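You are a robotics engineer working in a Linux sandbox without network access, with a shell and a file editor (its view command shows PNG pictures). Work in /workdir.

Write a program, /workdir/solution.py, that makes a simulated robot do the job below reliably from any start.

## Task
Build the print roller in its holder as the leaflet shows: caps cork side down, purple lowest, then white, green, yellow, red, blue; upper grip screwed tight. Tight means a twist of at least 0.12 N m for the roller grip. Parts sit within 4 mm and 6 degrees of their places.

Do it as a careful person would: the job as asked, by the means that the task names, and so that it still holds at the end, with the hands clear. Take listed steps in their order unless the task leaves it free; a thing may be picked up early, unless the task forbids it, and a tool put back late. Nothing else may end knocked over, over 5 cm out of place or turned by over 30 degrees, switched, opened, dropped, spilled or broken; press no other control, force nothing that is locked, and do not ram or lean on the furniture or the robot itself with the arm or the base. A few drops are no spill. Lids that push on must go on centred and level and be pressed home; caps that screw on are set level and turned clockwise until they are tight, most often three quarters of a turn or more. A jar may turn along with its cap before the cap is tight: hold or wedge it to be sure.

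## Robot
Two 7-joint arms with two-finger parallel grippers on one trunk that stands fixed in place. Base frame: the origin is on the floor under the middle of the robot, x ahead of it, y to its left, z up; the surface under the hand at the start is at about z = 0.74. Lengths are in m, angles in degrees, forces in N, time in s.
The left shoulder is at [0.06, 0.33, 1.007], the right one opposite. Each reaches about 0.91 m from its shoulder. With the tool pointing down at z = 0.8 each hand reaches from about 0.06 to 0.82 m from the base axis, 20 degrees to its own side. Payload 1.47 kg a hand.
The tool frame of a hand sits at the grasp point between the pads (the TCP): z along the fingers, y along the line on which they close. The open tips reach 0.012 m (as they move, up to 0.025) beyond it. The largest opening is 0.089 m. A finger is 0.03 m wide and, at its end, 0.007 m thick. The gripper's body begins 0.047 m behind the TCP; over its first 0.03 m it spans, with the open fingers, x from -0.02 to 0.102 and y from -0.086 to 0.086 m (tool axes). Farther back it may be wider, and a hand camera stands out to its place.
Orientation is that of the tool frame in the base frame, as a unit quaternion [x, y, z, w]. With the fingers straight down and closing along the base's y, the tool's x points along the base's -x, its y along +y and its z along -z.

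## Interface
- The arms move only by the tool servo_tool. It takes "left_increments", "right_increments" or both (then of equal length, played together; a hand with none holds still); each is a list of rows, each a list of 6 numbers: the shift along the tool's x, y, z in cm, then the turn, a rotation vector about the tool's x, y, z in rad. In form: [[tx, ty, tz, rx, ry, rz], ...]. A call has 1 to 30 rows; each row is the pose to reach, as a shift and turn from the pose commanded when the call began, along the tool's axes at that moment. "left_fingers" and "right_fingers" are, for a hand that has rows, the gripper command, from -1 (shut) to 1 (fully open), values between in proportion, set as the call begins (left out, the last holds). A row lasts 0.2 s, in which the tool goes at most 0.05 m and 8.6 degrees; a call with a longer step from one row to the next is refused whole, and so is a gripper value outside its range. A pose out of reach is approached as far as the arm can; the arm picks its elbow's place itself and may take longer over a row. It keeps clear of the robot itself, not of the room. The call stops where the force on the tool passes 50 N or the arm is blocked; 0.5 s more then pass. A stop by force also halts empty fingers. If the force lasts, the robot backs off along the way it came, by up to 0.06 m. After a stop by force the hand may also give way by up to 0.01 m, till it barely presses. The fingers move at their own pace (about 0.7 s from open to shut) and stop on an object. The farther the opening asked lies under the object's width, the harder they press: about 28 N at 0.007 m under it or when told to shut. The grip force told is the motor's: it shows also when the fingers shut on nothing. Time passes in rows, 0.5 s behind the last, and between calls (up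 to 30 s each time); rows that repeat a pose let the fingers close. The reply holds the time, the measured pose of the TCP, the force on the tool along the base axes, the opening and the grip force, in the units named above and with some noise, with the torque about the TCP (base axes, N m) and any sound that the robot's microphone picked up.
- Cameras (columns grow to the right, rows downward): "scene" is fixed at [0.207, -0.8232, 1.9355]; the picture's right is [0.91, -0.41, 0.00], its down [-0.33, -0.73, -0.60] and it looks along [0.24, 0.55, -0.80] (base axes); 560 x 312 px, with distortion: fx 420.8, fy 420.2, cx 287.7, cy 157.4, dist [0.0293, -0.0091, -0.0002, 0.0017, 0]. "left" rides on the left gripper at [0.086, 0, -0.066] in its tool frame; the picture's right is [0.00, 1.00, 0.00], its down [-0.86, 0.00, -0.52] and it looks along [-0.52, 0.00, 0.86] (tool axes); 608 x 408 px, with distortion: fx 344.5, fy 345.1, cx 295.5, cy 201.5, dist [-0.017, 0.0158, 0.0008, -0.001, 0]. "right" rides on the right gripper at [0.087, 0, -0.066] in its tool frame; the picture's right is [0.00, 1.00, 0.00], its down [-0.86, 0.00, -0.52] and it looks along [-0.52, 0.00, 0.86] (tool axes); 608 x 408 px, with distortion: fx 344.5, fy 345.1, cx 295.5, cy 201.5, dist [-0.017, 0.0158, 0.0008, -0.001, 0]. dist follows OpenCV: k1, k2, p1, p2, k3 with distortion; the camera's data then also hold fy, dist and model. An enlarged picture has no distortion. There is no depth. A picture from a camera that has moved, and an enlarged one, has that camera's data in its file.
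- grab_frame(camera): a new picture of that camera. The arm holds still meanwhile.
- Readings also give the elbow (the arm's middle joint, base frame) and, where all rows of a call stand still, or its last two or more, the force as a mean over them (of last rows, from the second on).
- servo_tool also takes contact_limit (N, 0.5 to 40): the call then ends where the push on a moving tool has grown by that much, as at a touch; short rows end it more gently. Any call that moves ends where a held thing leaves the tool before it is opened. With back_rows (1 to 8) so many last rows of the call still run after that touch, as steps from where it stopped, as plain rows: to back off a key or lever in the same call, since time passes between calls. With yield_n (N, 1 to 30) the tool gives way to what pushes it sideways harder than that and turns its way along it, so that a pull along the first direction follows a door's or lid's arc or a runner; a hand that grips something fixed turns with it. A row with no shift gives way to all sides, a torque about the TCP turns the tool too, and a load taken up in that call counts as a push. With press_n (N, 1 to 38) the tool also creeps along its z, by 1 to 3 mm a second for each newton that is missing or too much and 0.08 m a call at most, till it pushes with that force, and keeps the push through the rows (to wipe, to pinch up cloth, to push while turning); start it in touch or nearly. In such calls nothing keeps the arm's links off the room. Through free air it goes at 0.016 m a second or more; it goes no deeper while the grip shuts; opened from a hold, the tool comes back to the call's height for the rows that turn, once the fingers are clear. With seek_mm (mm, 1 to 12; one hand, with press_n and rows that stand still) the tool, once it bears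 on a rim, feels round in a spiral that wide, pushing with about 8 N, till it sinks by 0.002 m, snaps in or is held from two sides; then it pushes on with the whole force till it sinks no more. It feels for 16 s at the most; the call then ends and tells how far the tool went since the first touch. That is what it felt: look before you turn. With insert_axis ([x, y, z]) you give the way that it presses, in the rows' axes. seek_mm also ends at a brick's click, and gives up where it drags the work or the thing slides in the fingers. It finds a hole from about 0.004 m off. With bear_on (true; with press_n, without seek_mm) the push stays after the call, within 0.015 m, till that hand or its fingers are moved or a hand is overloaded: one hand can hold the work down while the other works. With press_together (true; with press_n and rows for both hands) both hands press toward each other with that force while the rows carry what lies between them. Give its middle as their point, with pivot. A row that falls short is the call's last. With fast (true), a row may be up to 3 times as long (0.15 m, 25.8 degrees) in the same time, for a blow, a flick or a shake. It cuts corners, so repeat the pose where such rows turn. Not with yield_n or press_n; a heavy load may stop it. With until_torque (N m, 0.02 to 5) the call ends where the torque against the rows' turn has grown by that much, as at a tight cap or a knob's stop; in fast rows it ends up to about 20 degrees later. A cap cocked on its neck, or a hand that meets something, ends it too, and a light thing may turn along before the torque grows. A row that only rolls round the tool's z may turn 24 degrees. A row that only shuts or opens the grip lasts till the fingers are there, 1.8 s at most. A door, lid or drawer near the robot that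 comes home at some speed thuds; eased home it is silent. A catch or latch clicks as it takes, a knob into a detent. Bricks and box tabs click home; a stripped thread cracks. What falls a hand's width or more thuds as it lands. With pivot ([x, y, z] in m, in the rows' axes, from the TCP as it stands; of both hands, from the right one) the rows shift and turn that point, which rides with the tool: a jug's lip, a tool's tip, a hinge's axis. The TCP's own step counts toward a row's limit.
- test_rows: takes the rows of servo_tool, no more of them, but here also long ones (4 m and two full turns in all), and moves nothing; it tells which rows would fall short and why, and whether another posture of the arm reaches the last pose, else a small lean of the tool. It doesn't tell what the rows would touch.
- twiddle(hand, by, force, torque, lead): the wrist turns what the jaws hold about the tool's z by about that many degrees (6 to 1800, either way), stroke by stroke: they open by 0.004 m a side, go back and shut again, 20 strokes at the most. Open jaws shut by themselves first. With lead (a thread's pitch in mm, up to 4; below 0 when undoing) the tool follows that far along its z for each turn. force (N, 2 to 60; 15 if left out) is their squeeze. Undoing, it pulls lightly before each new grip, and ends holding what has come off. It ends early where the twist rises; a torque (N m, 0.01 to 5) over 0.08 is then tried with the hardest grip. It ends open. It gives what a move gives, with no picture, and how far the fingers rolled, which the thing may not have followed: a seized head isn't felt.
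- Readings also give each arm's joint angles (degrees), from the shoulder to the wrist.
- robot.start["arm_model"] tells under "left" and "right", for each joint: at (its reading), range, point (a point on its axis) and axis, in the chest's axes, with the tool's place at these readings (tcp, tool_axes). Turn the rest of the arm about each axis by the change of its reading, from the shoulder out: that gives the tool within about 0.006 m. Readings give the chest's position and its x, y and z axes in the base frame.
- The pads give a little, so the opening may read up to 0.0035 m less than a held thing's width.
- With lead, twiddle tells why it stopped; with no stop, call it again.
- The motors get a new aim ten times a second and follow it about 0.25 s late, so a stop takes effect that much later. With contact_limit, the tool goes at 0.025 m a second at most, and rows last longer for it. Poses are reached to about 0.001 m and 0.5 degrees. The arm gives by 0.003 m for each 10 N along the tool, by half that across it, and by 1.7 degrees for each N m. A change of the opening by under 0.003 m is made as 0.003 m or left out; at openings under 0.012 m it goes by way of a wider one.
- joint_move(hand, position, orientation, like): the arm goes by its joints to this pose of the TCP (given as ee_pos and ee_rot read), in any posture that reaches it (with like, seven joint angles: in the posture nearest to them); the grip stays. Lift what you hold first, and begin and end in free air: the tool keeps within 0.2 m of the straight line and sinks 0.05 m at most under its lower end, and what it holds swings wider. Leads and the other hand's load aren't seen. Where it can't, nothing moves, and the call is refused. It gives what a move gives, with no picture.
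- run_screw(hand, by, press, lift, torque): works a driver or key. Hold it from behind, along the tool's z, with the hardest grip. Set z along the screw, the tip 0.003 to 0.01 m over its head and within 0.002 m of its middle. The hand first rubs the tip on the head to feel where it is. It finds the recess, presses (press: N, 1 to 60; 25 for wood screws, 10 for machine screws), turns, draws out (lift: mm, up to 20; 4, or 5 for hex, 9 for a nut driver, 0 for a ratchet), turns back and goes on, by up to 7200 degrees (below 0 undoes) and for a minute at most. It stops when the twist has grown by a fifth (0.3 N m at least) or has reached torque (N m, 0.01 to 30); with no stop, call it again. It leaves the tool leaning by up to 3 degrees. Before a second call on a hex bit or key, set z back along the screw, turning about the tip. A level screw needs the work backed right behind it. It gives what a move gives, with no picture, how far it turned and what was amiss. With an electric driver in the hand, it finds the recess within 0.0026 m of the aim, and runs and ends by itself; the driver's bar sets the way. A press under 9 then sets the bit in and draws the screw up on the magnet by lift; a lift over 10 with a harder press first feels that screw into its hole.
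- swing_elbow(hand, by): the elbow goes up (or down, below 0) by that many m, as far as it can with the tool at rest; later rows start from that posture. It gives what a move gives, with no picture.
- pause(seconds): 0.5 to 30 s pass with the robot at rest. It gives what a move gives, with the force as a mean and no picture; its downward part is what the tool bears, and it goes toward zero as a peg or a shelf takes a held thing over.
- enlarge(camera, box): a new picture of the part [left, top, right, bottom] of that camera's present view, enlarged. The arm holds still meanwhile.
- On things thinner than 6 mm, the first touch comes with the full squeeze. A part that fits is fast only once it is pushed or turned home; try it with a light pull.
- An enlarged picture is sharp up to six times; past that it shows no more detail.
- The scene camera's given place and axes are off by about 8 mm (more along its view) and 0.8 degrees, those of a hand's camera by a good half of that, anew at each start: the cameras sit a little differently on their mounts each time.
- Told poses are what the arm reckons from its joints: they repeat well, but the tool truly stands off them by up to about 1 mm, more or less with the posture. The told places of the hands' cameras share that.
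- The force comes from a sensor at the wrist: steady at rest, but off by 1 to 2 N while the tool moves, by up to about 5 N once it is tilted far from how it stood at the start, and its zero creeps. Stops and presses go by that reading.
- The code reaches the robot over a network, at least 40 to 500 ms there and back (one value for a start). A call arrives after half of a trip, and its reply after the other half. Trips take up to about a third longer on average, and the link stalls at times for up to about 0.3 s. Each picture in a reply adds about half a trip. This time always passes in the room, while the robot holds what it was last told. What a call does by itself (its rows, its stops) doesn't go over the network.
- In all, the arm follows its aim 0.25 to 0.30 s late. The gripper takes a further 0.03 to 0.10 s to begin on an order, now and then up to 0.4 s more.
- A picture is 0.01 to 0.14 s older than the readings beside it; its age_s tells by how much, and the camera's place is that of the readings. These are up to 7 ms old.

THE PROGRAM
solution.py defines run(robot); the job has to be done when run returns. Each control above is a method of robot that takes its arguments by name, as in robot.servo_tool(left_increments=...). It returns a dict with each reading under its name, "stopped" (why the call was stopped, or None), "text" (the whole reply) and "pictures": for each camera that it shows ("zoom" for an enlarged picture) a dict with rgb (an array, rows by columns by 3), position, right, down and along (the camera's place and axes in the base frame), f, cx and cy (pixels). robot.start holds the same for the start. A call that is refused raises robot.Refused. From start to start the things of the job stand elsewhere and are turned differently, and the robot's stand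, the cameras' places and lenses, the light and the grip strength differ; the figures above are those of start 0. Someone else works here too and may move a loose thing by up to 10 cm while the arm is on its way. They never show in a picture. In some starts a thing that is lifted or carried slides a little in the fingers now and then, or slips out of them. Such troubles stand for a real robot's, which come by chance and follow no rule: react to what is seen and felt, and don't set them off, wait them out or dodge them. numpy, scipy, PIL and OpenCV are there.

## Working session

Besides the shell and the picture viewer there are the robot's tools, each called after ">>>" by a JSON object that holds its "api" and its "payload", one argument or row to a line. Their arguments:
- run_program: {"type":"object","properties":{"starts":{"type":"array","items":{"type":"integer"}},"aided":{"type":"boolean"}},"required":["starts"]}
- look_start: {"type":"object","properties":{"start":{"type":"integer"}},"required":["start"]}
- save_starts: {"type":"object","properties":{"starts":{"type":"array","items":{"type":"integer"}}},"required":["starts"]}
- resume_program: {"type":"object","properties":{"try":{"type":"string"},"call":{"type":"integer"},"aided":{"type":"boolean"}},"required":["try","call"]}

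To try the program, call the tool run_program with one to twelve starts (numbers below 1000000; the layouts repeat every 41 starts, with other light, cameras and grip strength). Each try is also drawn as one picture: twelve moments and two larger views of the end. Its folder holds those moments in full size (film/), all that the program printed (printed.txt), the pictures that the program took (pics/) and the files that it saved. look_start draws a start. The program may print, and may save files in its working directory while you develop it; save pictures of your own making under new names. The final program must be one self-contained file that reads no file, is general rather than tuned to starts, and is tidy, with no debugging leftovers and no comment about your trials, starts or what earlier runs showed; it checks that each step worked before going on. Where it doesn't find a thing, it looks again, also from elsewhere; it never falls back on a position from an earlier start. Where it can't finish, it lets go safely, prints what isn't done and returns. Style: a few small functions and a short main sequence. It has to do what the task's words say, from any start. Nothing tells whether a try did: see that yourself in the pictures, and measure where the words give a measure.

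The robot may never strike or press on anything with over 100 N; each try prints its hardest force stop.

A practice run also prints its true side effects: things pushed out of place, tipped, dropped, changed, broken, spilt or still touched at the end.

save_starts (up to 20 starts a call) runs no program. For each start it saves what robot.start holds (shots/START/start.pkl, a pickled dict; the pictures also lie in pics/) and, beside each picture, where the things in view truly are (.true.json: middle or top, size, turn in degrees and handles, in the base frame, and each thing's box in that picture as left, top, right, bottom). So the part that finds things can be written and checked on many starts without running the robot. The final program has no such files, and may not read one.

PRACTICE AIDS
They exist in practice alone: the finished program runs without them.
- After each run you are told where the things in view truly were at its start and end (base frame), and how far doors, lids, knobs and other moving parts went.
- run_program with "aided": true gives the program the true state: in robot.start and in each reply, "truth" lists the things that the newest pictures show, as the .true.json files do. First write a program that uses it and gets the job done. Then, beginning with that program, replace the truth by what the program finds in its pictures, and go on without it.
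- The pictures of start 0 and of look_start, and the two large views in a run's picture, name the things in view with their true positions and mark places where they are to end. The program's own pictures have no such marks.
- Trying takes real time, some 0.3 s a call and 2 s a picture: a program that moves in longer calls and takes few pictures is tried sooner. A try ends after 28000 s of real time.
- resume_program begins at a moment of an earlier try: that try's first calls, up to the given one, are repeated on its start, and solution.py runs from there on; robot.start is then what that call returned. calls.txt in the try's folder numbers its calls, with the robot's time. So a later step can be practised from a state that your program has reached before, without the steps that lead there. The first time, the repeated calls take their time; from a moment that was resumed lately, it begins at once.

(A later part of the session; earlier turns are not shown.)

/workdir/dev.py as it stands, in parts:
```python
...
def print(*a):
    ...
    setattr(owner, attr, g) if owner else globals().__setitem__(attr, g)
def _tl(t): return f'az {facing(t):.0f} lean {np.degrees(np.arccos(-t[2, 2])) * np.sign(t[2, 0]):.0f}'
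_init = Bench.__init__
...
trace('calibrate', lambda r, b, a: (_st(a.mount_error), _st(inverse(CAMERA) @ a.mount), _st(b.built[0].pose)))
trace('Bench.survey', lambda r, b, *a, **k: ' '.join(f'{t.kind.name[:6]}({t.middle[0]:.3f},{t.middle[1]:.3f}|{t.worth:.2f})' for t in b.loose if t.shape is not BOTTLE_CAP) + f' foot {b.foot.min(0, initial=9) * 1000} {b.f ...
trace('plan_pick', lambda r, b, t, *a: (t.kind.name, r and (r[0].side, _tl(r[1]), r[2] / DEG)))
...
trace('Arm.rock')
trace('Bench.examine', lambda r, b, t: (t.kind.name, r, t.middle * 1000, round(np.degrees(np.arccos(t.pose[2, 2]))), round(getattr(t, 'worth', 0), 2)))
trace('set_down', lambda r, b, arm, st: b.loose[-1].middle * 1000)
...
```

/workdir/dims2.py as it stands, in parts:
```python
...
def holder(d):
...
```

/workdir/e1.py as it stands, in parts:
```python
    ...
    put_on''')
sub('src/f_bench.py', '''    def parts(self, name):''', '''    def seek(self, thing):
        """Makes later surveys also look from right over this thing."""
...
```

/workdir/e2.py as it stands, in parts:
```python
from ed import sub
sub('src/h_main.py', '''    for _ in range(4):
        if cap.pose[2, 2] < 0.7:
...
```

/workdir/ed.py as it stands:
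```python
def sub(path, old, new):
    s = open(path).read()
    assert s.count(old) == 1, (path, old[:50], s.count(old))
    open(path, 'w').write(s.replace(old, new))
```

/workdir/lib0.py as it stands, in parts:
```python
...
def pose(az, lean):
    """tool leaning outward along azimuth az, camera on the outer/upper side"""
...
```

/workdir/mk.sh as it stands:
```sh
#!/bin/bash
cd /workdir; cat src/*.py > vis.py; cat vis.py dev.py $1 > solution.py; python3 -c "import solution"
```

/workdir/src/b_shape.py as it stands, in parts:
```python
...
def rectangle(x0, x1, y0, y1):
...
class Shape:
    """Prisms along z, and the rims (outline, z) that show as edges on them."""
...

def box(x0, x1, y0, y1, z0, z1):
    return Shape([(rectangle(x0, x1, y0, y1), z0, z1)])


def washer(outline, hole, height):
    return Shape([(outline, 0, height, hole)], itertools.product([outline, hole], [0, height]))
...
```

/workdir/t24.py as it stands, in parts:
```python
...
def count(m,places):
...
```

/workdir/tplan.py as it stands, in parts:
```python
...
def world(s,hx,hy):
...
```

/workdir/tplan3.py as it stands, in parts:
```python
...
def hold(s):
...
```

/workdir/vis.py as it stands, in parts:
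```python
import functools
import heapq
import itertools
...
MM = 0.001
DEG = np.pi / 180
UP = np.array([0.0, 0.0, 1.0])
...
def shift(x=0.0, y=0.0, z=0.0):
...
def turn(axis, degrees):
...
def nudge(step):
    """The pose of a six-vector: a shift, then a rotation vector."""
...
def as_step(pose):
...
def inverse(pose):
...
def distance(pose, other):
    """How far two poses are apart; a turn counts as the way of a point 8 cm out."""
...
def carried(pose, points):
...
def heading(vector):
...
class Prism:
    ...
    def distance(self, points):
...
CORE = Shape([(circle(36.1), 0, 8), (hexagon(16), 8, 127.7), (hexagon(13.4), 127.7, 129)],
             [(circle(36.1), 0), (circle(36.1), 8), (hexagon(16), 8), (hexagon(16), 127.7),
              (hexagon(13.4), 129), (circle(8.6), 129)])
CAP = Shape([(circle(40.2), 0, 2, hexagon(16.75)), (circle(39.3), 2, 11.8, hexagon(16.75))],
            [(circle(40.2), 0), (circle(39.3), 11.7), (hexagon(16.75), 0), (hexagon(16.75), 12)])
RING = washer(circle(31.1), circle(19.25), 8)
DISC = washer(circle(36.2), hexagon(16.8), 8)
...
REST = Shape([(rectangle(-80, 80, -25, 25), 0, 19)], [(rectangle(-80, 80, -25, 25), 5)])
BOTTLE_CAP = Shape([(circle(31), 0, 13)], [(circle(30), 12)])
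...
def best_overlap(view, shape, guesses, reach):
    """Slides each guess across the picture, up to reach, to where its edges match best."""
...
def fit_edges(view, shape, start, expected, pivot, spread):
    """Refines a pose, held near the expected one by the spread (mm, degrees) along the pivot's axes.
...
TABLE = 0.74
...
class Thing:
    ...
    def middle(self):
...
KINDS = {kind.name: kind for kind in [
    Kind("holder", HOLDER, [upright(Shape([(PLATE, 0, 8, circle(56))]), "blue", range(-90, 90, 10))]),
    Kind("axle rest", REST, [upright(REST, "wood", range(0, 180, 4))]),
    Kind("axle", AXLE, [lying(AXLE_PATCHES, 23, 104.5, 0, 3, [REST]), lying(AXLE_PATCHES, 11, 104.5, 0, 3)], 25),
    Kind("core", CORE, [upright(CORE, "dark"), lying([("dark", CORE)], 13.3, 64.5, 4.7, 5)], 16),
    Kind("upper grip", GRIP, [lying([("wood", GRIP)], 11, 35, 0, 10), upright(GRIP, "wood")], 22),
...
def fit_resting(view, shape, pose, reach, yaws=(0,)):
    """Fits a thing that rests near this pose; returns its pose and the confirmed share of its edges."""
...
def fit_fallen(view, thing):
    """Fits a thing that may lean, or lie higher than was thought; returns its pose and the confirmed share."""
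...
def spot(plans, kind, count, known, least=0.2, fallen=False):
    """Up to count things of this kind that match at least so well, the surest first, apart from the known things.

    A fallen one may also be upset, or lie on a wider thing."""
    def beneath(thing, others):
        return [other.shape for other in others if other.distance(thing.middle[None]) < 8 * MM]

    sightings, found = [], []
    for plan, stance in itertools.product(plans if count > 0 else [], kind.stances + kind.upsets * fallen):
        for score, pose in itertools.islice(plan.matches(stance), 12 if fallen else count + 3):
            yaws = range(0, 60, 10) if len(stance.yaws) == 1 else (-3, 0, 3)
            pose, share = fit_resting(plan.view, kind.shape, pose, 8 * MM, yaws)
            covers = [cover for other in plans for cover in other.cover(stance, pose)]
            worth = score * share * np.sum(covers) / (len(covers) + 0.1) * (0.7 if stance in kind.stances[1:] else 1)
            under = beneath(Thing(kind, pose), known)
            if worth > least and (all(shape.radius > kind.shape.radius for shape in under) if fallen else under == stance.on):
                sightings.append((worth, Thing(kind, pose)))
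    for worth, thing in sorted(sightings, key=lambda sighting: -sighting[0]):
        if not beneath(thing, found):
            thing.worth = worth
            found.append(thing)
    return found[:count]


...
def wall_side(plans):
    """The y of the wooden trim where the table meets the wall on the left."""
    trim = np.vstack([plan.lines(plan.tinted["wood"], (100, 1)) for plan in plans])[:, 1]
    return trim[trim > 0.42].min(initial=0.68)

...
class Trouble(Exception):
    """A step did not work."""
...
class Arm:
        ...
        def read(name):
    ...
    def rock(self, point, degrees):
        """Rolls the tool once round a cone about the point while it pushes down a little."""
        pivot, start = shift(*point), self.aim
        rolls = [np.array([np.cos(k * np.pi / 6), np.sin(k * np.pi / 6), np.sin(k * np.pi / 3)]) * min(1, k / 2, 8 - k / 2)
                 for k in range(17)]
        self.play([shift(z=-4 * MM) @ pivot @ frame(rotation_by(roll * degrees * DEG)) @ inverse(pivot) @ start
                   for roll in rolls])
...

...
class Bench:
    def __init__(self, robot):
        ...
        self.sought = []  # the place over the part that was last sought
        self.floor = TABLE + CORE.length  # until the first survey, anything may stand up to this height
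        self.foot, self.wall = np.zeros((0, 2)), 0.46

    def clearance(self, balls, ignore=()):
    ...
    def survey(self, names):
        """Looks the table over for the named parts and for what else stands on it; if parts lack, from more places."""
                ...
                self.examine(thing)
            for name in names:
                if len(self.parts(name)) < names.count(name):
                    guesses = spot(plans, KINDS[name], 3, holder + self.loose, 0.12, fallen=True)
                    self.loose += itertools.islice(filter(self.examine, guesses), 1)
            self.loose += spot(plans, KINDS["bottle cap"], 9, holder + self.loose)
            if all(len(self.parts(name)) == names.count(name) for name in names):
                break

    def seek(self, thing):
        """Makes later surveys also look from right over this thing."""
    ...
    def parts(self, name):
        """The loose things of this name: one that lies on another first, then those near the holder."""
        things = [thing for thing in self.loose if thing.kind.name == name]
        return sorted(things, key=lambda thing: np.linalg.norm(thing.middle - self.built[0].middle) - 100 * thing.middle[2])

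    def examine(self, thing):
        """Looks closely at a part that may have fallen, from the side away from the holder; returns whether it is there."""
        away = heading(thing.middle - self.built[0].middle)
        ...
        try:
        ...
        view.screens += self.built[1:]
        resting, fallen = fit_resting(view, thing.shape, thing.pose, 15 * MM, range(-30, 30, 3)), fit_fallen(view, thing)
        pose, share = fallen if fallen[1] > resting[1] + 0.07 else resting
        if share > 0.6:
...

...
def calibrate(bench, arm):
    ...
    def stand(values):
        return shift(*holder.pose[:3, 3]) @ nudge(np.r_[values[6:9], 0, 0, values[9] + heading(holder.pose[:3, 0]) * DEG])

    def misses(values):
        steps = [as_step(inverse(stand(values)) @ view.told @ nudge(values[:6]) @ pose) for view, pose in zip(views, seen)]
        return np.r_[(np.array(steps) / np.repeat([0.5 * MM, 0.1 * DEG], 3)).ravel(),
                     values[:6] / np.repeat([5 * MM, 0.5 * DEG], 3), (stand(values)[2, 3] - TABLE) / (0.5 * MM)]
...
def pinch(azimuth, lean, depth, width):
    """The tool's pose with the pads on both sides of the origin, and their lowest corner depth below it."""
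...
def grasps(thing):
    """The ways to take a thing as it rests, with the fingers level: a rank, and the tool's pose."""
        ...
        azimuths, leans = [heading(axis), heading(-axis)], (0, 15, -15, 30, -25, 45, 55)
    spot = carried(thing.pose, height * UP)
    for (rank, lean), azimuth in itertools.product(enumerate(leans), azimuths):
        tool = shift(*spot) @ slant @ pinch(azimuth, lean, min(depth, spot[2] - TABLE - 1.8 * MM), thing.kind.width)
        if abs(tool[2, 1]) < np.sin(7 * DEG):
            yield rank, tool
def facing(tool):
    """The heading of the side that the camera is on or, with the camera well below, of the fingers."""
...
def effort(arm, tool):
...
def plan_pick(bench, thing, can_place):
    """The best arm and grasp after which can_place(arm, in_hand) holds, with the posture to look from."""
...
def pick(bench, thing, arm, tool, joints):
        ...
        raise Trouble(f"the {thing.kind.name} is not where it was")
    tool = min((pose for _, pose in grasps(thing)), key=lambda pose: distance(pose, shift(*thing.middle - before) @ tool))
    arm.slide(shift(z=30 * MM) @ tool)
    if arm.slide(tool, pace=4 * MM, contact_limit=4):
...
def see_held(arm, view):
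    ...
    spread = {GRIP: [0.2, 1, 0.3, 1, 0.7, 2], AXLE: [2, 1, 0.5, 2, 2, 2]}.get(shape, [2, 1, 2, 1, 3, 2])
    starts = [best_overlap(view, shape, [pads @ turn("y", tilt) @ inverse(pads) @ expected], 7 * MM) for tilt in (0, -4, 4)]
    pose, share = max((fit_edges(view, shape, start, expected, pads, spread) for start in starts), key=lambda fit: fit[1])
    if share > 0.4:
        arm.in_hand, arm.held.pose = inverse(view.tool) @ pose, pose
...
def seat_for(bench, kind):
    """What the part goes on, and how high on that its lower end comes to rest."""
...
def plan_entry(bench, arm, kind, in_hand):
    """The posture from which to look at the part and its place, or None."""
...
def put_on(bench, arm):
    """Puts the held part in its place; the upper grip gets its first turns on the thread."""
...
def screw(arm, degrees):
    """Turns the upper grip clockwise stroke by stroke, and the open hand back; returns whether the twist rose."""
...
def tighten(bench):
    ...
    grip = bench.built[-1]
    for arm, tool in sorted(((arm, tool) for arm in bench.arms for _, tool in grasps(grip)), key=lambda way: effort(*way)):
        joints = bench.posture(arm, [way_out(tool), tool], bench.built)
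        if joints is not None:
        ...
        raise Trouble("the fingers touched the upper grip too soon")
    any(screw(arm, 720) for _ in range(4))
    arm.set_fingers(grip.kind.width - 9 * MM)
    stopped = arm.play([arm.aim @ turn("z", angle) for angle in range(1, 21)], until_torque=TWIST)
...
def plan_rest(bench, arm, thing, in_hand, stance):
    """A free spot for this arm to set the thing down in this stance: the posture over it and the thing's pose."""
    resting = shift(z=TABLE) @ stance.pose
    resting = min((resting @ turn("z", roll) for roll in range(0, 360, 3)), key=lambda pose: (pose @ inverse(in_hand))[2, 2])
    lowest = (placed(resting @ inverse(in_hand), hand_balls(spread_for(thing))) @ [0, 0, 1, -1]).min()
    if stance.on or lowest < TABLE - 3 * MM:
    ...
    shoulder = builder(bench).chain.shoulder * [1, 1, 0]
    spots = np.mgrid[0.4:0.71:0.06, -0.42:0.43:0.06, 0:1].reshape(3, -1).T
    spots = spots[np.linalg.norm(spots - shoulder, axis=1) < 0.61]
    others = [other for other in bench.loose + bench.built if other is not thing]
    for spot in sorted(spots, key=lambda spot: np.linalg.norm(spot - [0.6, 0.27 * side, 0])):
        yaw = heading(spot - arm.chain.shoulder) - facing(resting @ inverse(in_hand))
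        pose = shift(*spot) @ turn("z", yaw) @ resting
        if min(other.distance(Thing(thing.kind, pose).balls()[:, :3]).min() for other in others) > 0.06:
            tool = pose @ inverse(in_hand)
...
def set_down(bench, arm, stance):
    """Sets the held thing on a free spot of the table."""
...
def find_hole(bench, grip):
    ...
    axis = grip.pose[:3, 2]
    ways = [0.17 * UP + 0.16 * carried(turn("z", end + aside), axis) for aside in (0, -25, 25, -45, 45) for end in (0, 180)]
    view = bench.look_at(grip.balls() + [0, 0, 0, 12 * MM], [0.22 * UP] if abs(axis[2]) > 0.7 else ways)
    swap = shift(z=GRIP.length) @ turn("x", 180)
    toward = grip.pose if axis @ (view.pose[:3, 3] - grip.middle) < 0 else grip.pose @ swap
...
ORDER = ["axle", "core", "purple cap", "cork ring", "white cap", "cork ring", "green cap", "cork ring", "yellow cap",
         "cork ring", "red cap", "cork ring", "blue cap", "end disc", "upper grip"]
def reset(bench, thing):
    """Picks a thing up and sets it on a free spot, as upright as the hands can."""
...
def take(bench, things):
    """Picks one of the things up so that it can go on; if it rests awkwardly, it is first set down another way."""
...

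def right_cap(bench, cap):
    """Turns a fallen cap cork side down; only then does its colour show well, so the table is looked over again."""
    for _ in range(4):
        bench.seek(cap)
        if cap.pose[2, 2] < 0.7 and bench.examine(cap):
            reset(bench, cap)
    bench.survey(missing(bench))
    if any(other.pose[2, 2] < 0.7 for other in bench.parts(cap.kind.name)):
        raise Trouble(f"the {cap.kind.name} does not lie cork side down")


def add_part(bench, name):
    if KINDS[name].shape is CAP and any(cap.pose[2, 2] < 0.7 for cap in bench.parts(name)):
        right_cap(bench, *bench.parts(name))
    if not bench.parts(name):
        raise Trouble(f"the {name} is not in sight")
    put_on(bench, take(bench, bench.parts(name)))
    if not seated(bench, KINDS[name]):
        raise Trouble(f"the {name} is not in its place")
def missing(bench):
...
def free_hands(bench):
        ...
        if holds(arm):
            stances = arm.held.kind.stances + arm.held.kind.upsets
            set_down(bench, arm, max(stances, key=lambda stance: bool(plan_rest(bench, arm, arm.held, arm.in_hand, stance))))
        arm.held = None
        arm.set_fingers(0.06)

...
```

View /workdir/v/a.jpg

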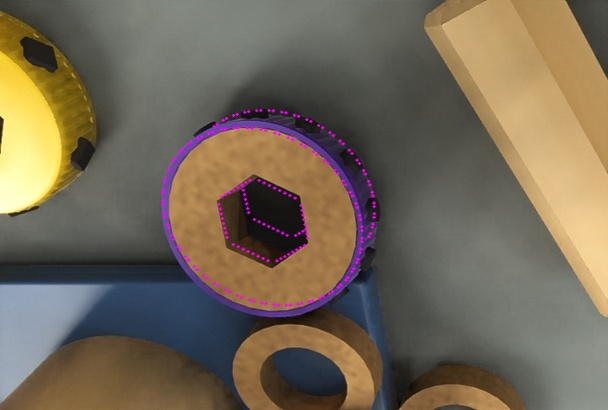

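```bash
cd /workdir && head -50 t21.py; echo ------; head -50 t22.py; echo -----; cat tplan3.py | head -40; grep -h "z .* at" runs/032_start2*/printed.txt runs/031_start2*/printed.txt | cut -c1-150 | head -70
```

```text
from rp import *
import collections
def cap(d,z): return Shape([(circle(40.2), 0, 2, hexagon(16.75)), (circle(d), 2, 11.8, hexagon(16.75))],[(circle(40.2), 0), (circle(d), z), (hexagon(16.75), 0), (hexagon(16.75), 12)])
models={'old':CAP,'39.2':cap(39.2,11.7),'39.0':cap(39.0,11.7),'39.4':cap(39.4,11.7)}
R=collections.defaultdict(list)
for run in sorted(glob.glob('runs/029_start2*'))+['runs/034_start26']:
    L=load(run); looks={l['n']:l for l in L if l['who']=='look'}; seen=set()
    for e in sorted([e for e in L if e.get('shape')=='CAP'],key=lambda e:-e['share']):
        if e['share']<0.45 or (e['n'] in seen): continue
        seen.add(e['n']); v=getview(run,looks[e['n']])
        for m,s in models.items():
            p,share=fit_edges(v,s,e['start'],e['expected'],e['pivot'],e['spread'])
            f,fs=fit_edges(v,s,p,p,p,[5]*6); f,fs=fit_edges(v,s,f,f,f,[5]*6)
            R[e['who'],m].append(np.r_[share,st(inverse(e['pivot'])@p@inverse(e['pose'])@e['pivot']),(f[2,3]-p[2,3])*1000,np.degrees(np.arccos(min(1,f[:3,2]@p[:3,2])))])
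for k,v in sorted(R.items()): print(k,len(v),np.mean(v,0),np.std(v,0)[[0,7]],np.min(v,0)[0].round(2))
------
# offline: the survey of a resumed try, with its sightings against the truth
from rp import *
import vis
run=sys.argv[1]; L=load(run)
looks=[l for l in L if l['who']=='look' and not l['zoom']]
built=[Thing(KINDS[n],p) for n,p in looks[0]['built']]
plans=[]
for l in looks:
    v=getview(run,l); v.screens+=built[1:]; plans.append(Plan(v))
pickle.dump((plans,built),open('v/plans.pkl','wb')) if 0 else None
kind=KINDS[sys.argv[2]]; at=np.array(list(map(float,sys.argv[3:5])))
for k,plan in enumerate(plans):
    for si,stance in enumerate(kind.stances+kind.upsets):
        for score,pose in itertools.islice(plan.matches(stance),12):
            if np.linalg.norm(Thing(kind,pose).middle[:2]-at)<0.02:
                yaws = range(0, 60, 10) if len(stance.yaws) == 1 else (-3, 0, 3)
                p,share=fit_resting(plan.view,kind.shape,pose,8*MM,yaws)
                cov=[c for o in plans for c in o.cover(stance,p)]
                print(k,si,round(score,2),round(share,2),np.round(cov,2),Thing(kind,p).middle*1000)
ims=[]
for k,plan in enumerate(plans):
    i=np.unravel_index(np.linalg.norm(plan.points[...,:2]-at,axis=2).argmin(),plan.points.shape[:2])
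    if plan.shown[i]:
        g=np.mgrid[-40:40:.5,-40:40:.5].transpose(1,2,0)*MM; pts=np.dstack([g+at,np.full(g.shape[:2],.75)])
        cv2.imwrite(f'v/s_{k}.png',plan.view.sample(plan.view.rgb,plan.view.project(pts))[:,:,::-1]); ims.append(f'v/s_{k}.png')
mont('v/m.png',7,1.2,ims) if 0 else print(*ims)
-----
from tplan import *
H=pickle.load(open('holders.pkl','rb'))
def hold(s):
    x,y=H[s]; return (0.588 if x<0.61 else 0.638), round((y-0.005)/0.05)*0.05+0.005
if __name__=='__main__':
  for s in map(int,sys.argv[1:]):
    b=world(s,*hold(s)); print(s,hold(s),end=' '); t0=time.time()
    for name in ORDER[:-1]:
        ths=sorted([t for t in b.loose if t.kind.name==name],key=lambda t:np.linalg.norm(t.middle-b.built[0].middle))
        kind=KINDS[name]; way=None
        for th in ths:
            way=plan_pick(b,th,lambda arm,ih:plan_entry(b,arm,th.kind,ih) is not None)
            if way: break
        if way:
            a=way[0]; q=plan_entry(b,a,th.kind,inverse(way[1])@th.pose)
            if strain(way[2])>1 or strain(q)>1: print(name[:5],th.middle[:2]*1000,a.side[0],tl(way[1]),way[2]/DEG if strain(way[2])>1 else '','E%s'%(q/DEG) if strain(q)>1 else '',end='; ')
        elif ths: print(name,th.middle[:2]*1000,'NONE',end='; ')
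        base,h=seat_for(b,kind)
        if ths: b.loose.remove(th)
        b.built.append(Thing(kind,base.pose@shift(z=h)))
    print(round(time.time()-t0),flush=True)
[103] 103 cork ring 1/15 z 0.83 at [737. 353.] [('cork ring', [0.745, 0.375, 0.744], 0)]
[116] 116 cork ring 12/16 z 0.95 at [568. 110.] [('cork ring', [0.567, 0.099, 0.752], 0)]
[129] 129 red cap 1/24 z 0.83 at [820. 400.] [('red print cap', [0.829, 0.415, 0.746], 0)]
[143] 143 yellow cap 10/48 z 0.92 at [668.  67.] [('yellow print cap', [0.666, 0.067, 0.746], 0), ('red print cap', [0.829, 0.415, 0.746], 0)]
[156] 156 end disc 3/21 z 0.85 at [720. 153.] [('end disc', [0.727, 0.153, 0.744], 0)]
[169] 169 green cap 3/24 z 0.84 at [547. -81.] [('green print cap', [0.551, -0.094, 0.751], 14)]
[182] 182 blue cap 6/20 z 0.86 at [ 630. -221.] [('blue print cap', [0.621, -0.232, 0.746], 0)]
[195] 195 cork ring 12/13 z 0.99 at [590.   6.] [('cork ring', [0.609, 0.01, 0.752], 0), ('red print cap', [0.829, 0.415, 0.746], 0)]
[208] 208 white cap 18/37 z 0.86 at [490. 269.] [('white print cap', [0.476, 0.284, 0.746], 0)]
[221] 221 cork ring 28/29 z 0.99 at [581.   7.] [('cork ring', [0.586, 0.004, 0.757], 19)]
[234] 234 cork ring 9/14 z 0.93 at [596. -20.] [('cork ring', [0.611, -0.035, 0.744], 0)]
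[247] 247 purple cap 10/12 z 0.97 at [609. -11.] [('violet print cap', [0.622, -0.024, 0.754], 0)]
[113] 113 end disc 5/21 z 0.84 at [464. 254.] [('end disc', [0.45, 0.269, 0.744], 0)]
[126] 126 yellow cap 5/17 z 0.90 at [788. 250.] [('yellow print cap', [0.772, 0.283, 0.746], 180)]
[139] 139 cork ring 10/16 z 0.92 at [585. -99.] [('cork ring', [0.589, -0.102, 0.744], 0)]
[152] 152 cork ring 9/13 z 0.95 at [620.  64.] [('cork ring', [0.61, 0.044, 0.752], 180), ('yellow print cap', [0.772, 0.283, 0.746], 180)]
[165] 165 white cap 8/20 z 0.88 at [663. 176.] [('white print cap', [0.646, 0.186, 0.746], 0)]
[178] 178 cork ring 11/18 z 0.92 at [ 631. -160.] [('cork ring', [0.633, -0.165, 0.744], 0)]
[191] 191 purple cap 13/15 z 0.97 at [603. -68.] [('violet print cap', [0.601, -0.08, 0.751], 165)]
[216] 216 red cap 4/30 z 0.88 at [503.   9.] [('red print cap', [0.522, 0.015, 0.746], 0)]
[229] 229 cork ring 10/15 z 0.93 at [607. 140.] [('cork ring', [0.61, 0.145, 0.744], 0)]
[242] 242 cork ring 6/15 z 0.89 at [676. 207.] [('cork ring', [0.687, 0.224, 0.744], 0)]
[255] 255 blue cap 10/17 z 0.92 at [ 631. -103.] [('violet print cap', [0.597, -0.077, 0.751], 165), ('yellow print cap', [0.772, 0.283, 0.746], 180),
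[120] 120 yellow cap 14/20 z 1.00 at [522. 150.] [('yellow print cap', [0.526, 0.145, 0.746], 0)]
[133] 133 green cap 11/13 z 0.97 at [663.  39.] [('green print cap', [0.679, 0.022, 0.746], 0)]
[146] 146 cork ring 6/13 z 0.92 at [741. 239.] [('cork ring', [0.765, 0.257, 0.744], 0)]
[159] 159 white cap 2/23 z 0.82 at [499. 390.] [('white print cap', [0.495, 0.394, 0.746], 0)]
[172] 172 end disc 16/30 z 0.99 at [681.  61.] [('yellow print cap', [0.526, 0.145, 0.746], 0), ('end disc', [0.694, 0.06, 0.748], 14)]
[185] 185 cork ring 3/12 z 0.86 at [689. -62.] [('cork ring', [0.693, -0.076, 0.744], 0), ('yellow print cap', [0.526, 0.145, 0.746], 0)]
[198] 198 cork ring 7/10 z 0.95 at [671.  32.] [('yellow print cap', [0.526, 0.145, 0.746], 0), ('cork ring', [0.691, 0.02, 0.756], 0)]
[211] 211 red cap 7/27 z 1.00 at [788. 110.] [('red print cap', [0.815, 0.138, 0.746], 0)]
[224] 224 cork ring 14/15 z 0.98 at [640.  57.] [('cork ring', [0.631, -0.032, 0.756], 180)]
[237] 237 purple cap 3/16 z 0.84 at [641.  -4.] [('violet print cap', [0.646, -0.008, 0.746], 0), ('cork ring', [0.635, -0.01, 0.756], 180), ('yellow 
[250] 250 blue cap 10/15 z 0.94 at [686. -29.] [('blue print cap', [0.714, -0.047, 0.75], 12)]
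[262] 262 cork ring 0/17 z 0.82 at [768. 476.] [('cork ring', [0.774, 0.496, 0.744], 0)]
[108] 108 red cap 9/35 z 0.96 at [435. 171.] [('red print cap', [0.437, 0.178, 0.746], 0)]
[121] 121 cork ring 9/11 z 0.96 at [597. -11.] [('cork ring', [0.604, -0.031, 0.744], 0)]
[134] 134 cork ring 13/16 z 0.96 at [584. 117.] [('cork ring', [0.591, 0.134, 0.744], 0)]
[154] 154 blue cap 19/21 z 0.98 at [570.   3.] [('blue print cap', [0.556, -0.037, 0.746], 0)]
[167] 167 cork ring 9/16 z 0.93 at [649. 217.] [('cork ring', [0.674, 0.279, 0.744], 0)]
[180] 180 end disc 1/20 z 0.83 at [693. 483.] [('end disc', [0.69, 0.507, 0.744], 0)]
[193] 193 yellow cap 3/28 z 0.83 at [570. 479.] [('yellow print cap', [0.567, 0.489, 0.746], 0)]
[206] 206 green cap 15/33 z 1.02 at [488.  13.] [('green print cap', [0.51, 0.092, 0.746], 180)]
[218] 218 cork ring 0/14 z 0.82 at [725.  31.] [('cork ring', [0.726, 0.035, 0.744], 0)]
[231] 231 white cap 17/21 z 0.96 at [635. 147.] [('white print cap', [0.62, 0.153, 0.746], 0)]
[244] 244 cork ring 8/17 z 0.88 at [ 599. -186.] [('cork ring', [0.597, -0.208, 0.744], 0)]
```

```bash
cd /workdir && cat > t27.py <<'EOF'
# Monte Carlo: a part dropped on its way; can it be taken again?
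from tplan3 import *
import collections
def feasible(b,th):
    if plan_pick(b,th,lambda arm,ih:plan_entry(b,arm,th.kind,ih) is not None): return 'direct'
    for stn in th.kind.stances+th.kind.upsets:
        if plan_pick(b,th,lambda arm,ih:plan_rest(b,arm,th,ih,stn)): return 'reset'
C=collections.Counter(); rng=np.random.default_rng(int(sys.argv[1]))
for s in range(int(sys.argv[1]),30,2):
    b=world(s,*hold(s)); h=b.built[0]
    for name in ORDER[:-1]:
        kind=KINDS[name]; ths=b.parts(name); base,ht=seat_for(b,kind)
        if ths and kind.shape in (CAP,RING,DISC):
            th=ths[0]; p0=th.pose.copy()
            for k in range(2):
                u=rng.uniform(0,1); xy=(1-u)*p0[:2,3]+u*(h.pose[:2,3]+[-0.025,-0.04*np.sign(p0[1,3])])+rng.normal(0,0.02,2)
                th.pose=shift(*xy,TABLE)@turn('z',rng.uniform(0,360))
                loc=carried(inverse(h.pose),th.pose[:3,3]); r=kind.shape.radius
                if np.hypot(*loc[:2])<0.026+r: continue
                where='table'
                if h.distance(np.array([[*xy,TABLE+0.004]]))[0]<0: th.pose=shift(z=0.008)@th.pose; where='plate'
                elif min(o.distance(np.array([[*xy,TABLE+0.004]]))[0] for o in b.loose+b.built if o is not th)<r: continue
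                res=feasible(b,th)
                if not res:
                    keep=b.loose; b.loose=[o for o in keep if o is th or o.shape in (REST,BOTTLE_CAP) or o.distance(th.middle[None])[0]>0.07]
                    res='after clearing' if feasible(b,th) else 'none'; b.loose=keep
                    print(s,name,where,res,(loc*1000)[:2],flush=True)
                C[where,res]+=1
            th.pose=p0
        if ths: b.loose.remove(ths[0])
        b.built.append(Thing(kind,base.pose@shift(z=ht)))
print(C)
EOF
export OMP_NUM_THREADS=1; python3 t27.py 0 > v/q0.txt 2>&1 & python3 t27.py 1 > v/q1.txt 2>&1; wait; cat v/q0.txt v/q1.txt
```

```text
4 white cap plate none [ 38. -27.]
4 red cap table none [62. 29.]
6 cork ring table none [62.  3.]
8 cork ring table none [57. -8.]
22 cork ring plate none [40. 23.]
26 end disc table none [60. 27.]
26 end disc table none [ 58. -11.]
Counter({('table', 'direct'): 164, ('plate', 'direct'): 25, ('table', 'none'): 5, ('plate', 'none'): 2})
23 cork ring plate none [ 39. -20.]
Counter({('table', 'direct'): 192, ('plate', 'direct'): 27, ('plate', 'none'): 1})
```

```bash
cd /workdir && cat > e4.py <<'EOF'
from ed import sub
s=open('src/a_geom.py').read()
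open('src/a_geom.py','w').write('''"""Builds the print roller in its holder.

The hands' cameras are calibrated on the holder, and the table is surveyed for the parts. Each part is picked up,
measured in the fingers against the top of what is built, lowered into place and checked from the side. The upper
grip is screwed on last. After a setback the table is surveyed afresh, and the work goes on from what is built.
"""
'''+s)
sub('src/d_find.py','''            thing.worth = worth
''','')
sub('src/d_find.py','''    for worth, thing in sorted(sightings''','''    for _, thing in sorted(sightings''')
sub('src/d_find.py','''    """The y of the wooden trim where the table meets the wall on the left."""''','''    """The y of the wooden trim where the table meets the wall on the left, or else of the views' far edge."""''')
sub('src/h_main.py','''def right_cap(bench, cap):
    """Turns a fallen cap cork side down; only then does its colour show well, so the table is looked over again."""
    for _ in range(4):
        bench.seek(cap)
        if cap.pose[2, 2] < 0.7 and bench.examine(cap):
            reset(bench, cap)
    bench.survey(missing(bench))
    if any(other.pose[2, 2] < 0.7 for other in bench.parts(cap.kind.name)):
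        raise Trouble(f"the {cap.kind.name} does not lie cork side down")
''','''def upset(thing):
    return thing.shape is CAP and thing.pose[2, 2] < 0.7


def right_cap(bench, cap):
    """Turns a fallen cap cork side down; only then does its colour show well, so the table is surveyed again."""
    for _ in range(4):
        bench.seek(cap)
        if upset(cap) and bench.examine(cap):
            reset(bench, cap)
    bench.survey(missing(bench))
''')
sub('src/h_main.py','''    if KINDS[name].shape is CAP and any(cap.pose[2, 2] < 0.7 for cap in bench.parts(name)):
        right_cap(bench, *bench.parts(name))
    if not bench.parts(name):
        raise Trouble(f"the {name} is not in sight")
    put_on(bench, take(bench, bench.parts(name)))
''','''    for cap in filter(upset, bench.parts(name)):
        right_cap(bench, cap)
    things = [thing for thing in bench.parts(name) if not upset(thing)]
    if not things:
        raise Trouble(f"no {name} lies ready in sight")
    put_on(bench, take(bench, things))
''')
sub('src/f_bench.py','''            for name in names:
                if len(self.parts(name)) < names.count(name):
                    guesses = spot(plans, KINDS[name], 3, holder + self.loose, 0.12, fallen=True)
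                    self.loose += itertools.islice(filter(self.examine, guesses), 1)
            self.loose += spot(plans, KINDS["bottle cap"], 9, holder + self.loose)
            if all(len(self.parts(name)) == names.count(name) for name in names):
                break
''','''            for name, count in self.lacking(names).items():
                guesses = spot(plans, KINDS[name], count + 2, holder + self.loose, 0.12, fallen=True)
                self.loose += itertools.islice(filter(self.examine, guesses), count)
            self.loose += spot(plans, KINDS["bottle cap"], 9, holder + self.loose)
            if not self.lacking(names):
                break

    def lacking(self, names):
        return collections.Counter(names) - collections.Counter(thing.kind.name for thing in self.loose)
''')
sub('src/a_geom.py','import functools\n','import collections\nimport functools\n')
sub('src/f_bench.py','''        self.floor = TABLE + CORE.length  # until the first survey, anything may stand up to this height
        self.foot, self.wall = np.zeros((0, 2)), 0.46
''','''        self.foot = np.zeros((0, 2))  # points on the lower edges of the leaflets
        self.floor, self.wall = TABLE + CORE.length, 0.46  # the arms keep above and within these until the first survey
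''')
sub('dev.py',"|{t.worth:.2f})","|{t.middle[2]:.3f})")
sub('dev.py',", round(getattr(t, 'worth', 0), 2)))","))")
sub('dev.py',"np.arccos(-t[2, 2])","np.arccos(min(1, -t[2, 2]))")
EOF
python3 e4.py && ./mk.sh && awk 'length>120' vis.py | wc -l; awk 'length>120 {print FILENAME": "FNR": "length}' src/*.py; python3 -m pyflakes vis.py 2>&1 | head
```

```text
14
src/d_find.py: 176: 126
src/e_arm.py: 155: 123
src/f_bench.py: 138: 124
src/f_bench.py: 141: 124
src/f_bench.py: 149: 121
src/f_bench.py: 193: 122
src/f_bench.py: 196: 123
src/g_hand.py: 101: 122
src/g_hand.py: 144: 124
src/g_hand.py: 145: 122
src/g_hand.py: 320: 123
src/g_hand.py: 344: 125
src/g_hand.py: 384: 124
src/h_main.py: 69: 125
python3.13: No module named pyflakes
```

```bash
cd /workdir && cat > e5.py <<'EOF'
from ed import sub
sub('src/d_find.py','''            if worth > least and (all(shape.radius > kind.shape.radius for shape in under) if fallen else under == stance.on):
''','''            borne = all(shape.radius > kind.shape.radius for shape in under) if fallen else under == stance.on
            if worth > least and borne:
''')
sub('src/e_arm.py','''        rolls = [np.array([np.cos(k * np.pi / 6), np.sin(k * np.pi / 6), np.sin(k * np.pi / 3)]) * min(1, k / 2, 8 - k / 2)
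                 for k in range(17)]
''','''        angles = np.arange(17) * np.pi / 6
        rolls = np.column_stack([np.cos(angles), np.sin(angles), np.sin(2 * angles)])
        rolls[[0, 1, -2, -1]] *= [[0], [0.5], [0.5], [0]]
''')
sub('src/f_bench.py','''        return sorted(things, key=lambda thing: np.linalg.norm(thing.middle - self.built[0].middle) - 100 * thing.middle[2])
''','''        holder = self.built[0].middle
        return sorted(things, key=lambda thing: np.linalg.norm(thing.middle - holder) - 100 * thing.middle[2])
''')
sub('src/f_bench.py','''"""Looks closely at a part that may have fallen, from the side away from the holder; returns whether it is there."""''',
 '''"""Looks closely at a part that may have fallen, from the holder's far side; returns whether it is there."""''')
sub('src/f_bench.py','''        resting, fallen = fit_resting(view, thing.shape, thing.pose, 15 * MM, range(-30, 30, 3)), fit_fallen(view, thing)
''','''        resting = fit_resting(view, thing.shape, thing.pose, 15 * MM, range(-30, 30, 3))
        fallen = fit_fallen(view, thing)
''')
sub('src/f_bench.py','''        return shift(*holder.pose[:3, 3]) @ nudge(np.r_[values[6:9], 0, 0, values[9] + heading(holder.pose[:3, 0]) * DEG])
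''','''        return shift(*holder.pose[:3, 3] + values[6:9]) @ turn("z", heading(holder.pose[:3, 0]) + values[9] / DEG)
''')
sub('src/f_bench.py','''        steps = [as_step(inverse(stand(values)) @ view.told @ nudge(values[:6]) @ pose) for view, pose in zip(views, seen)]
''','''        back, error = inverse(stand(values)), nudge(values[:6])
        steps = [as_step(back @ view.told @ error @ pose) for view, pose in zip(views, seen)]
''')
sub('src/g_hand.py','''    tool = min((pose for _, pose in grasps(thing)), key=lambda pose: distance(pose, shift(*thing.middle - before) @ tool))
''','''    planned = shift(*thing.middle - before) @ tool
    tool = min((pose for _, pose in grasps(thing)), key=lambda pose: distance(pose, planned))
''')
sub('src/g_hand.py','''    starts = [best_overlap(view, shape, [pads @ turn("y", tilt) @ inverse(pads) @ expected], 7 * MM) for tilt in (0, -4, 4)]
    pose, share = max((fit_edges(view, shape, start, expected, pads, spread) for start in starts), key=lambda fit: fit[1])
''','''    guesses = [pads @ turn("y", tilt) @ inverse(pads) @ expected for tilt in (0, -4, 4)]
    fits = [fit_edges(view, shape, best_overlap(view, shape, [guess], 7 * MM), expected, pads, spread)
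            for guess in guesses]
    pose, share = max(fits, key=lambda fit: fit[1])
''')
sub('src/g_hand.py','''    for arm, tool in sorted(((arm, tool) for arm in bench.arms for _, tool in grasps(grip)), key=lambda way: effort(*way)):
''','''    ways = [(arm, tool) for arm in bench.arms for _, tool in grasps(grip)]
    for arm, tool in sorted(ways, key=lambda way: effort(*way)):
''')
sub('src/g_hand.py','''    resting = shift(z=TABLE) @ stance.pose
    resting = min((resting @ turn("z", roll) for roll in range(0, 360, 3)), key=lambda pose: (pose @ inverse(in_hand))[2, 2])
''','''    rolled = [shift(z=TABLE) @ stance.pose @ turn("z", roll) for roll in range(0, 360, 3)]
    resting = min(rolled, key=lambda pose: (pose @ inverse(in_hand))[2, 2])
''')
sub('src/g_hand.py','''    ways = [0.17 * UP + 0.16 * carried(turn("z", end + aside), axis) for aside in (0, -25, 25, -45, 45) for end in (0, 180)]
''','''    ways = [0.17 * UP + 0.16 * carried(turn("z", end + aside), axis)
            for aside in (0, -25, 25, -45, 45) for end in (0, 180)]
''')
sub('src/h_main.py','''            stances = arm.held.kind.stances + arm.held.kind.upsets
            set_down(bench, arm, max(stances, key=lambda stance: bool(plan_rest(bench, arm, arm.held, arm.in_hand, stance))))
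''','''            stances = arm.held.kind.stances + arm.held.kind.upsets
            free = [stance for stance in stances if plan_rest(bench, arm, arm.held, arm.in_hand, stance)]
            set_down(bench, arm, (free + stances)[0])
''')
sub('src/g_hand.py','''    any(screw(arm, 720) for _ in range(4))
''','''    for _ in range(4):
        if screw(arm, 720):
            break
''')
sub('src/g_hand.py','''    spot = carried(thing.pose, height * UP)
    for (rank, lean), azimuth in itertools.product(enumerate(leans), azimuths):
        tool = shift(*spot) @ slant @ pinch(azimuth, lean, min(depth, spot[2] - TABLE - 1.8 * MM), thing.kind.width)
''','''    point = carried(thing.pose, height * UP)
    for (rank, lean), azimuth in itertools.product(enumerate(leans), azimuths):
        tool = shift(*point) @ slant @ pinch(azimuth, lean, min(depth, point[2] - TABLE - 1.8 * MM), thing.kind.width)
''')
sub('src/g_hand.py','''    spots = np.mgrid[0.4:0.71:0.06, -0.42:0.43:0.06, 0:1].reshape(3, -1).T
    spots = spots[np.linalg.norm(spots - shoulder, axis=1) < 0.61]
''','''    places = np.mgrid[0.4:0.71:0.06, -0.42:0.43:0.06, 0:1].reshape(3, -1).T
    places = places[np.linalg.norm(places - shoulder, axis=1) < 0.61]
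''')
sub('src/g_hand.py','''    for spot in sorted(spots, key=lambda spot: np.linalg.norm(spot - [0.6, 0.27 * side, 0])):
        yaw = heading(spot - arm.chain.shoulder) - facing(resting @ inverse(in_hand))
        pose = shift(*spot) @ turn("z", yaw) @ resting
''','''    for place in sorted(places, key=lambda place: np.linalg.norm(place - [0.6, 0.27 * side, 0])):
        yaw = heading(place - arm.chain.shoulder) - facing(resting @ inverse(in_hand))
        pose = shift(*place) @ turn("z", yaw) @ resting
''')
EOF
python3 e5.py && ./mk.sh && awk 'length>120 {print FILENAME": "FNR": "length}' src/*.py; python3 - <<'EOF'
import numpy as np, ast, collections
old=np.array([np.array([np.cos(k * np.pi / 6), np.sin(k * np.pi / 6), np.sin(k * np.pi / 3)]) * min(1, k / 2, 8 - k / 2) for k in range(17)])
angles = np.arange(17) * np.pi / 6
rolls = np.column_stack([np.cos(angles), np.sin(angles), np.sin(2 * angles)])
rolls[[0, 1, -2, -1]] *= [[0], [0.5], [0.5], [0]]
print(abs(old-rolls).max())
t=ast.parse(open('/workdir/vis.py').read()); used=collections.Counter()
for n in ast.walk(t):
    if isinstance(n,ast.Name) and isinstance(n.ctx,ast.Load): used[n.id]+=1
    if isinstance(n,ast.Attribute) and isinstance(n.ctx,ast.Load): used[n.attr]+=1
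for n in ast.walk(t):
    if isinstance(n,(ast.FunctionDef,ast.ClassDef)) and not used[n.name]: print('unused def',n.name)
    if isinstance(n,ast.Attribute) and isinstance(n.ctx,ast.Store) and not used[n.attr]: print('unused attr',n.attr)
    if isinstance(n,ast.FunctionDef):
        st={x.id for x in ast.walk(n) if isinstance(x,ast.Name) and isinstance(x.ctx,ast.Store)}|{a.arg for a in n.args.args}
        ld={x.id for x in ast.walk(n) if isinstance(x,ast.Name) and isinstance(x.ctx,ast.Load)}
        if st-ld-{'_','self'}: print(n.name,st-ld)
for n in t.body:
    if isinstance(n,ast.Assign):
        for x in ast.walk(n.targets[0]):
            if isinstance(x,ast.Name) and not used[x.id]: print('unused const',x.id)
EOF
./dry.sh | cut -c1-100 | grep -vc OK
```

```text
0.0
unused def box
unused def run
unused def __init__
unused def __init__
unused def __init__
unused def __init__
unused def __init__
unused def __init__
unused def __init__
unused def __init__
unused def __init__
unused def __init__
0
```

```bash
cd /workdir && python3 - <<'EOF'
from ed import sub
sub('src/b_shape.py','''def box(x0, x1, y0, y1, z0, z1):
    return Shape([(rectangle(x0, x1, y0, y1), z0, z1)])


''','')
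EOF
./mk.sh && python3 dry.py 3 && rm -rf src_v2 && cp -r src src_v2
```

```text
3 330 9 [] [] {0.02: 3, 0.04: 91} OK
```

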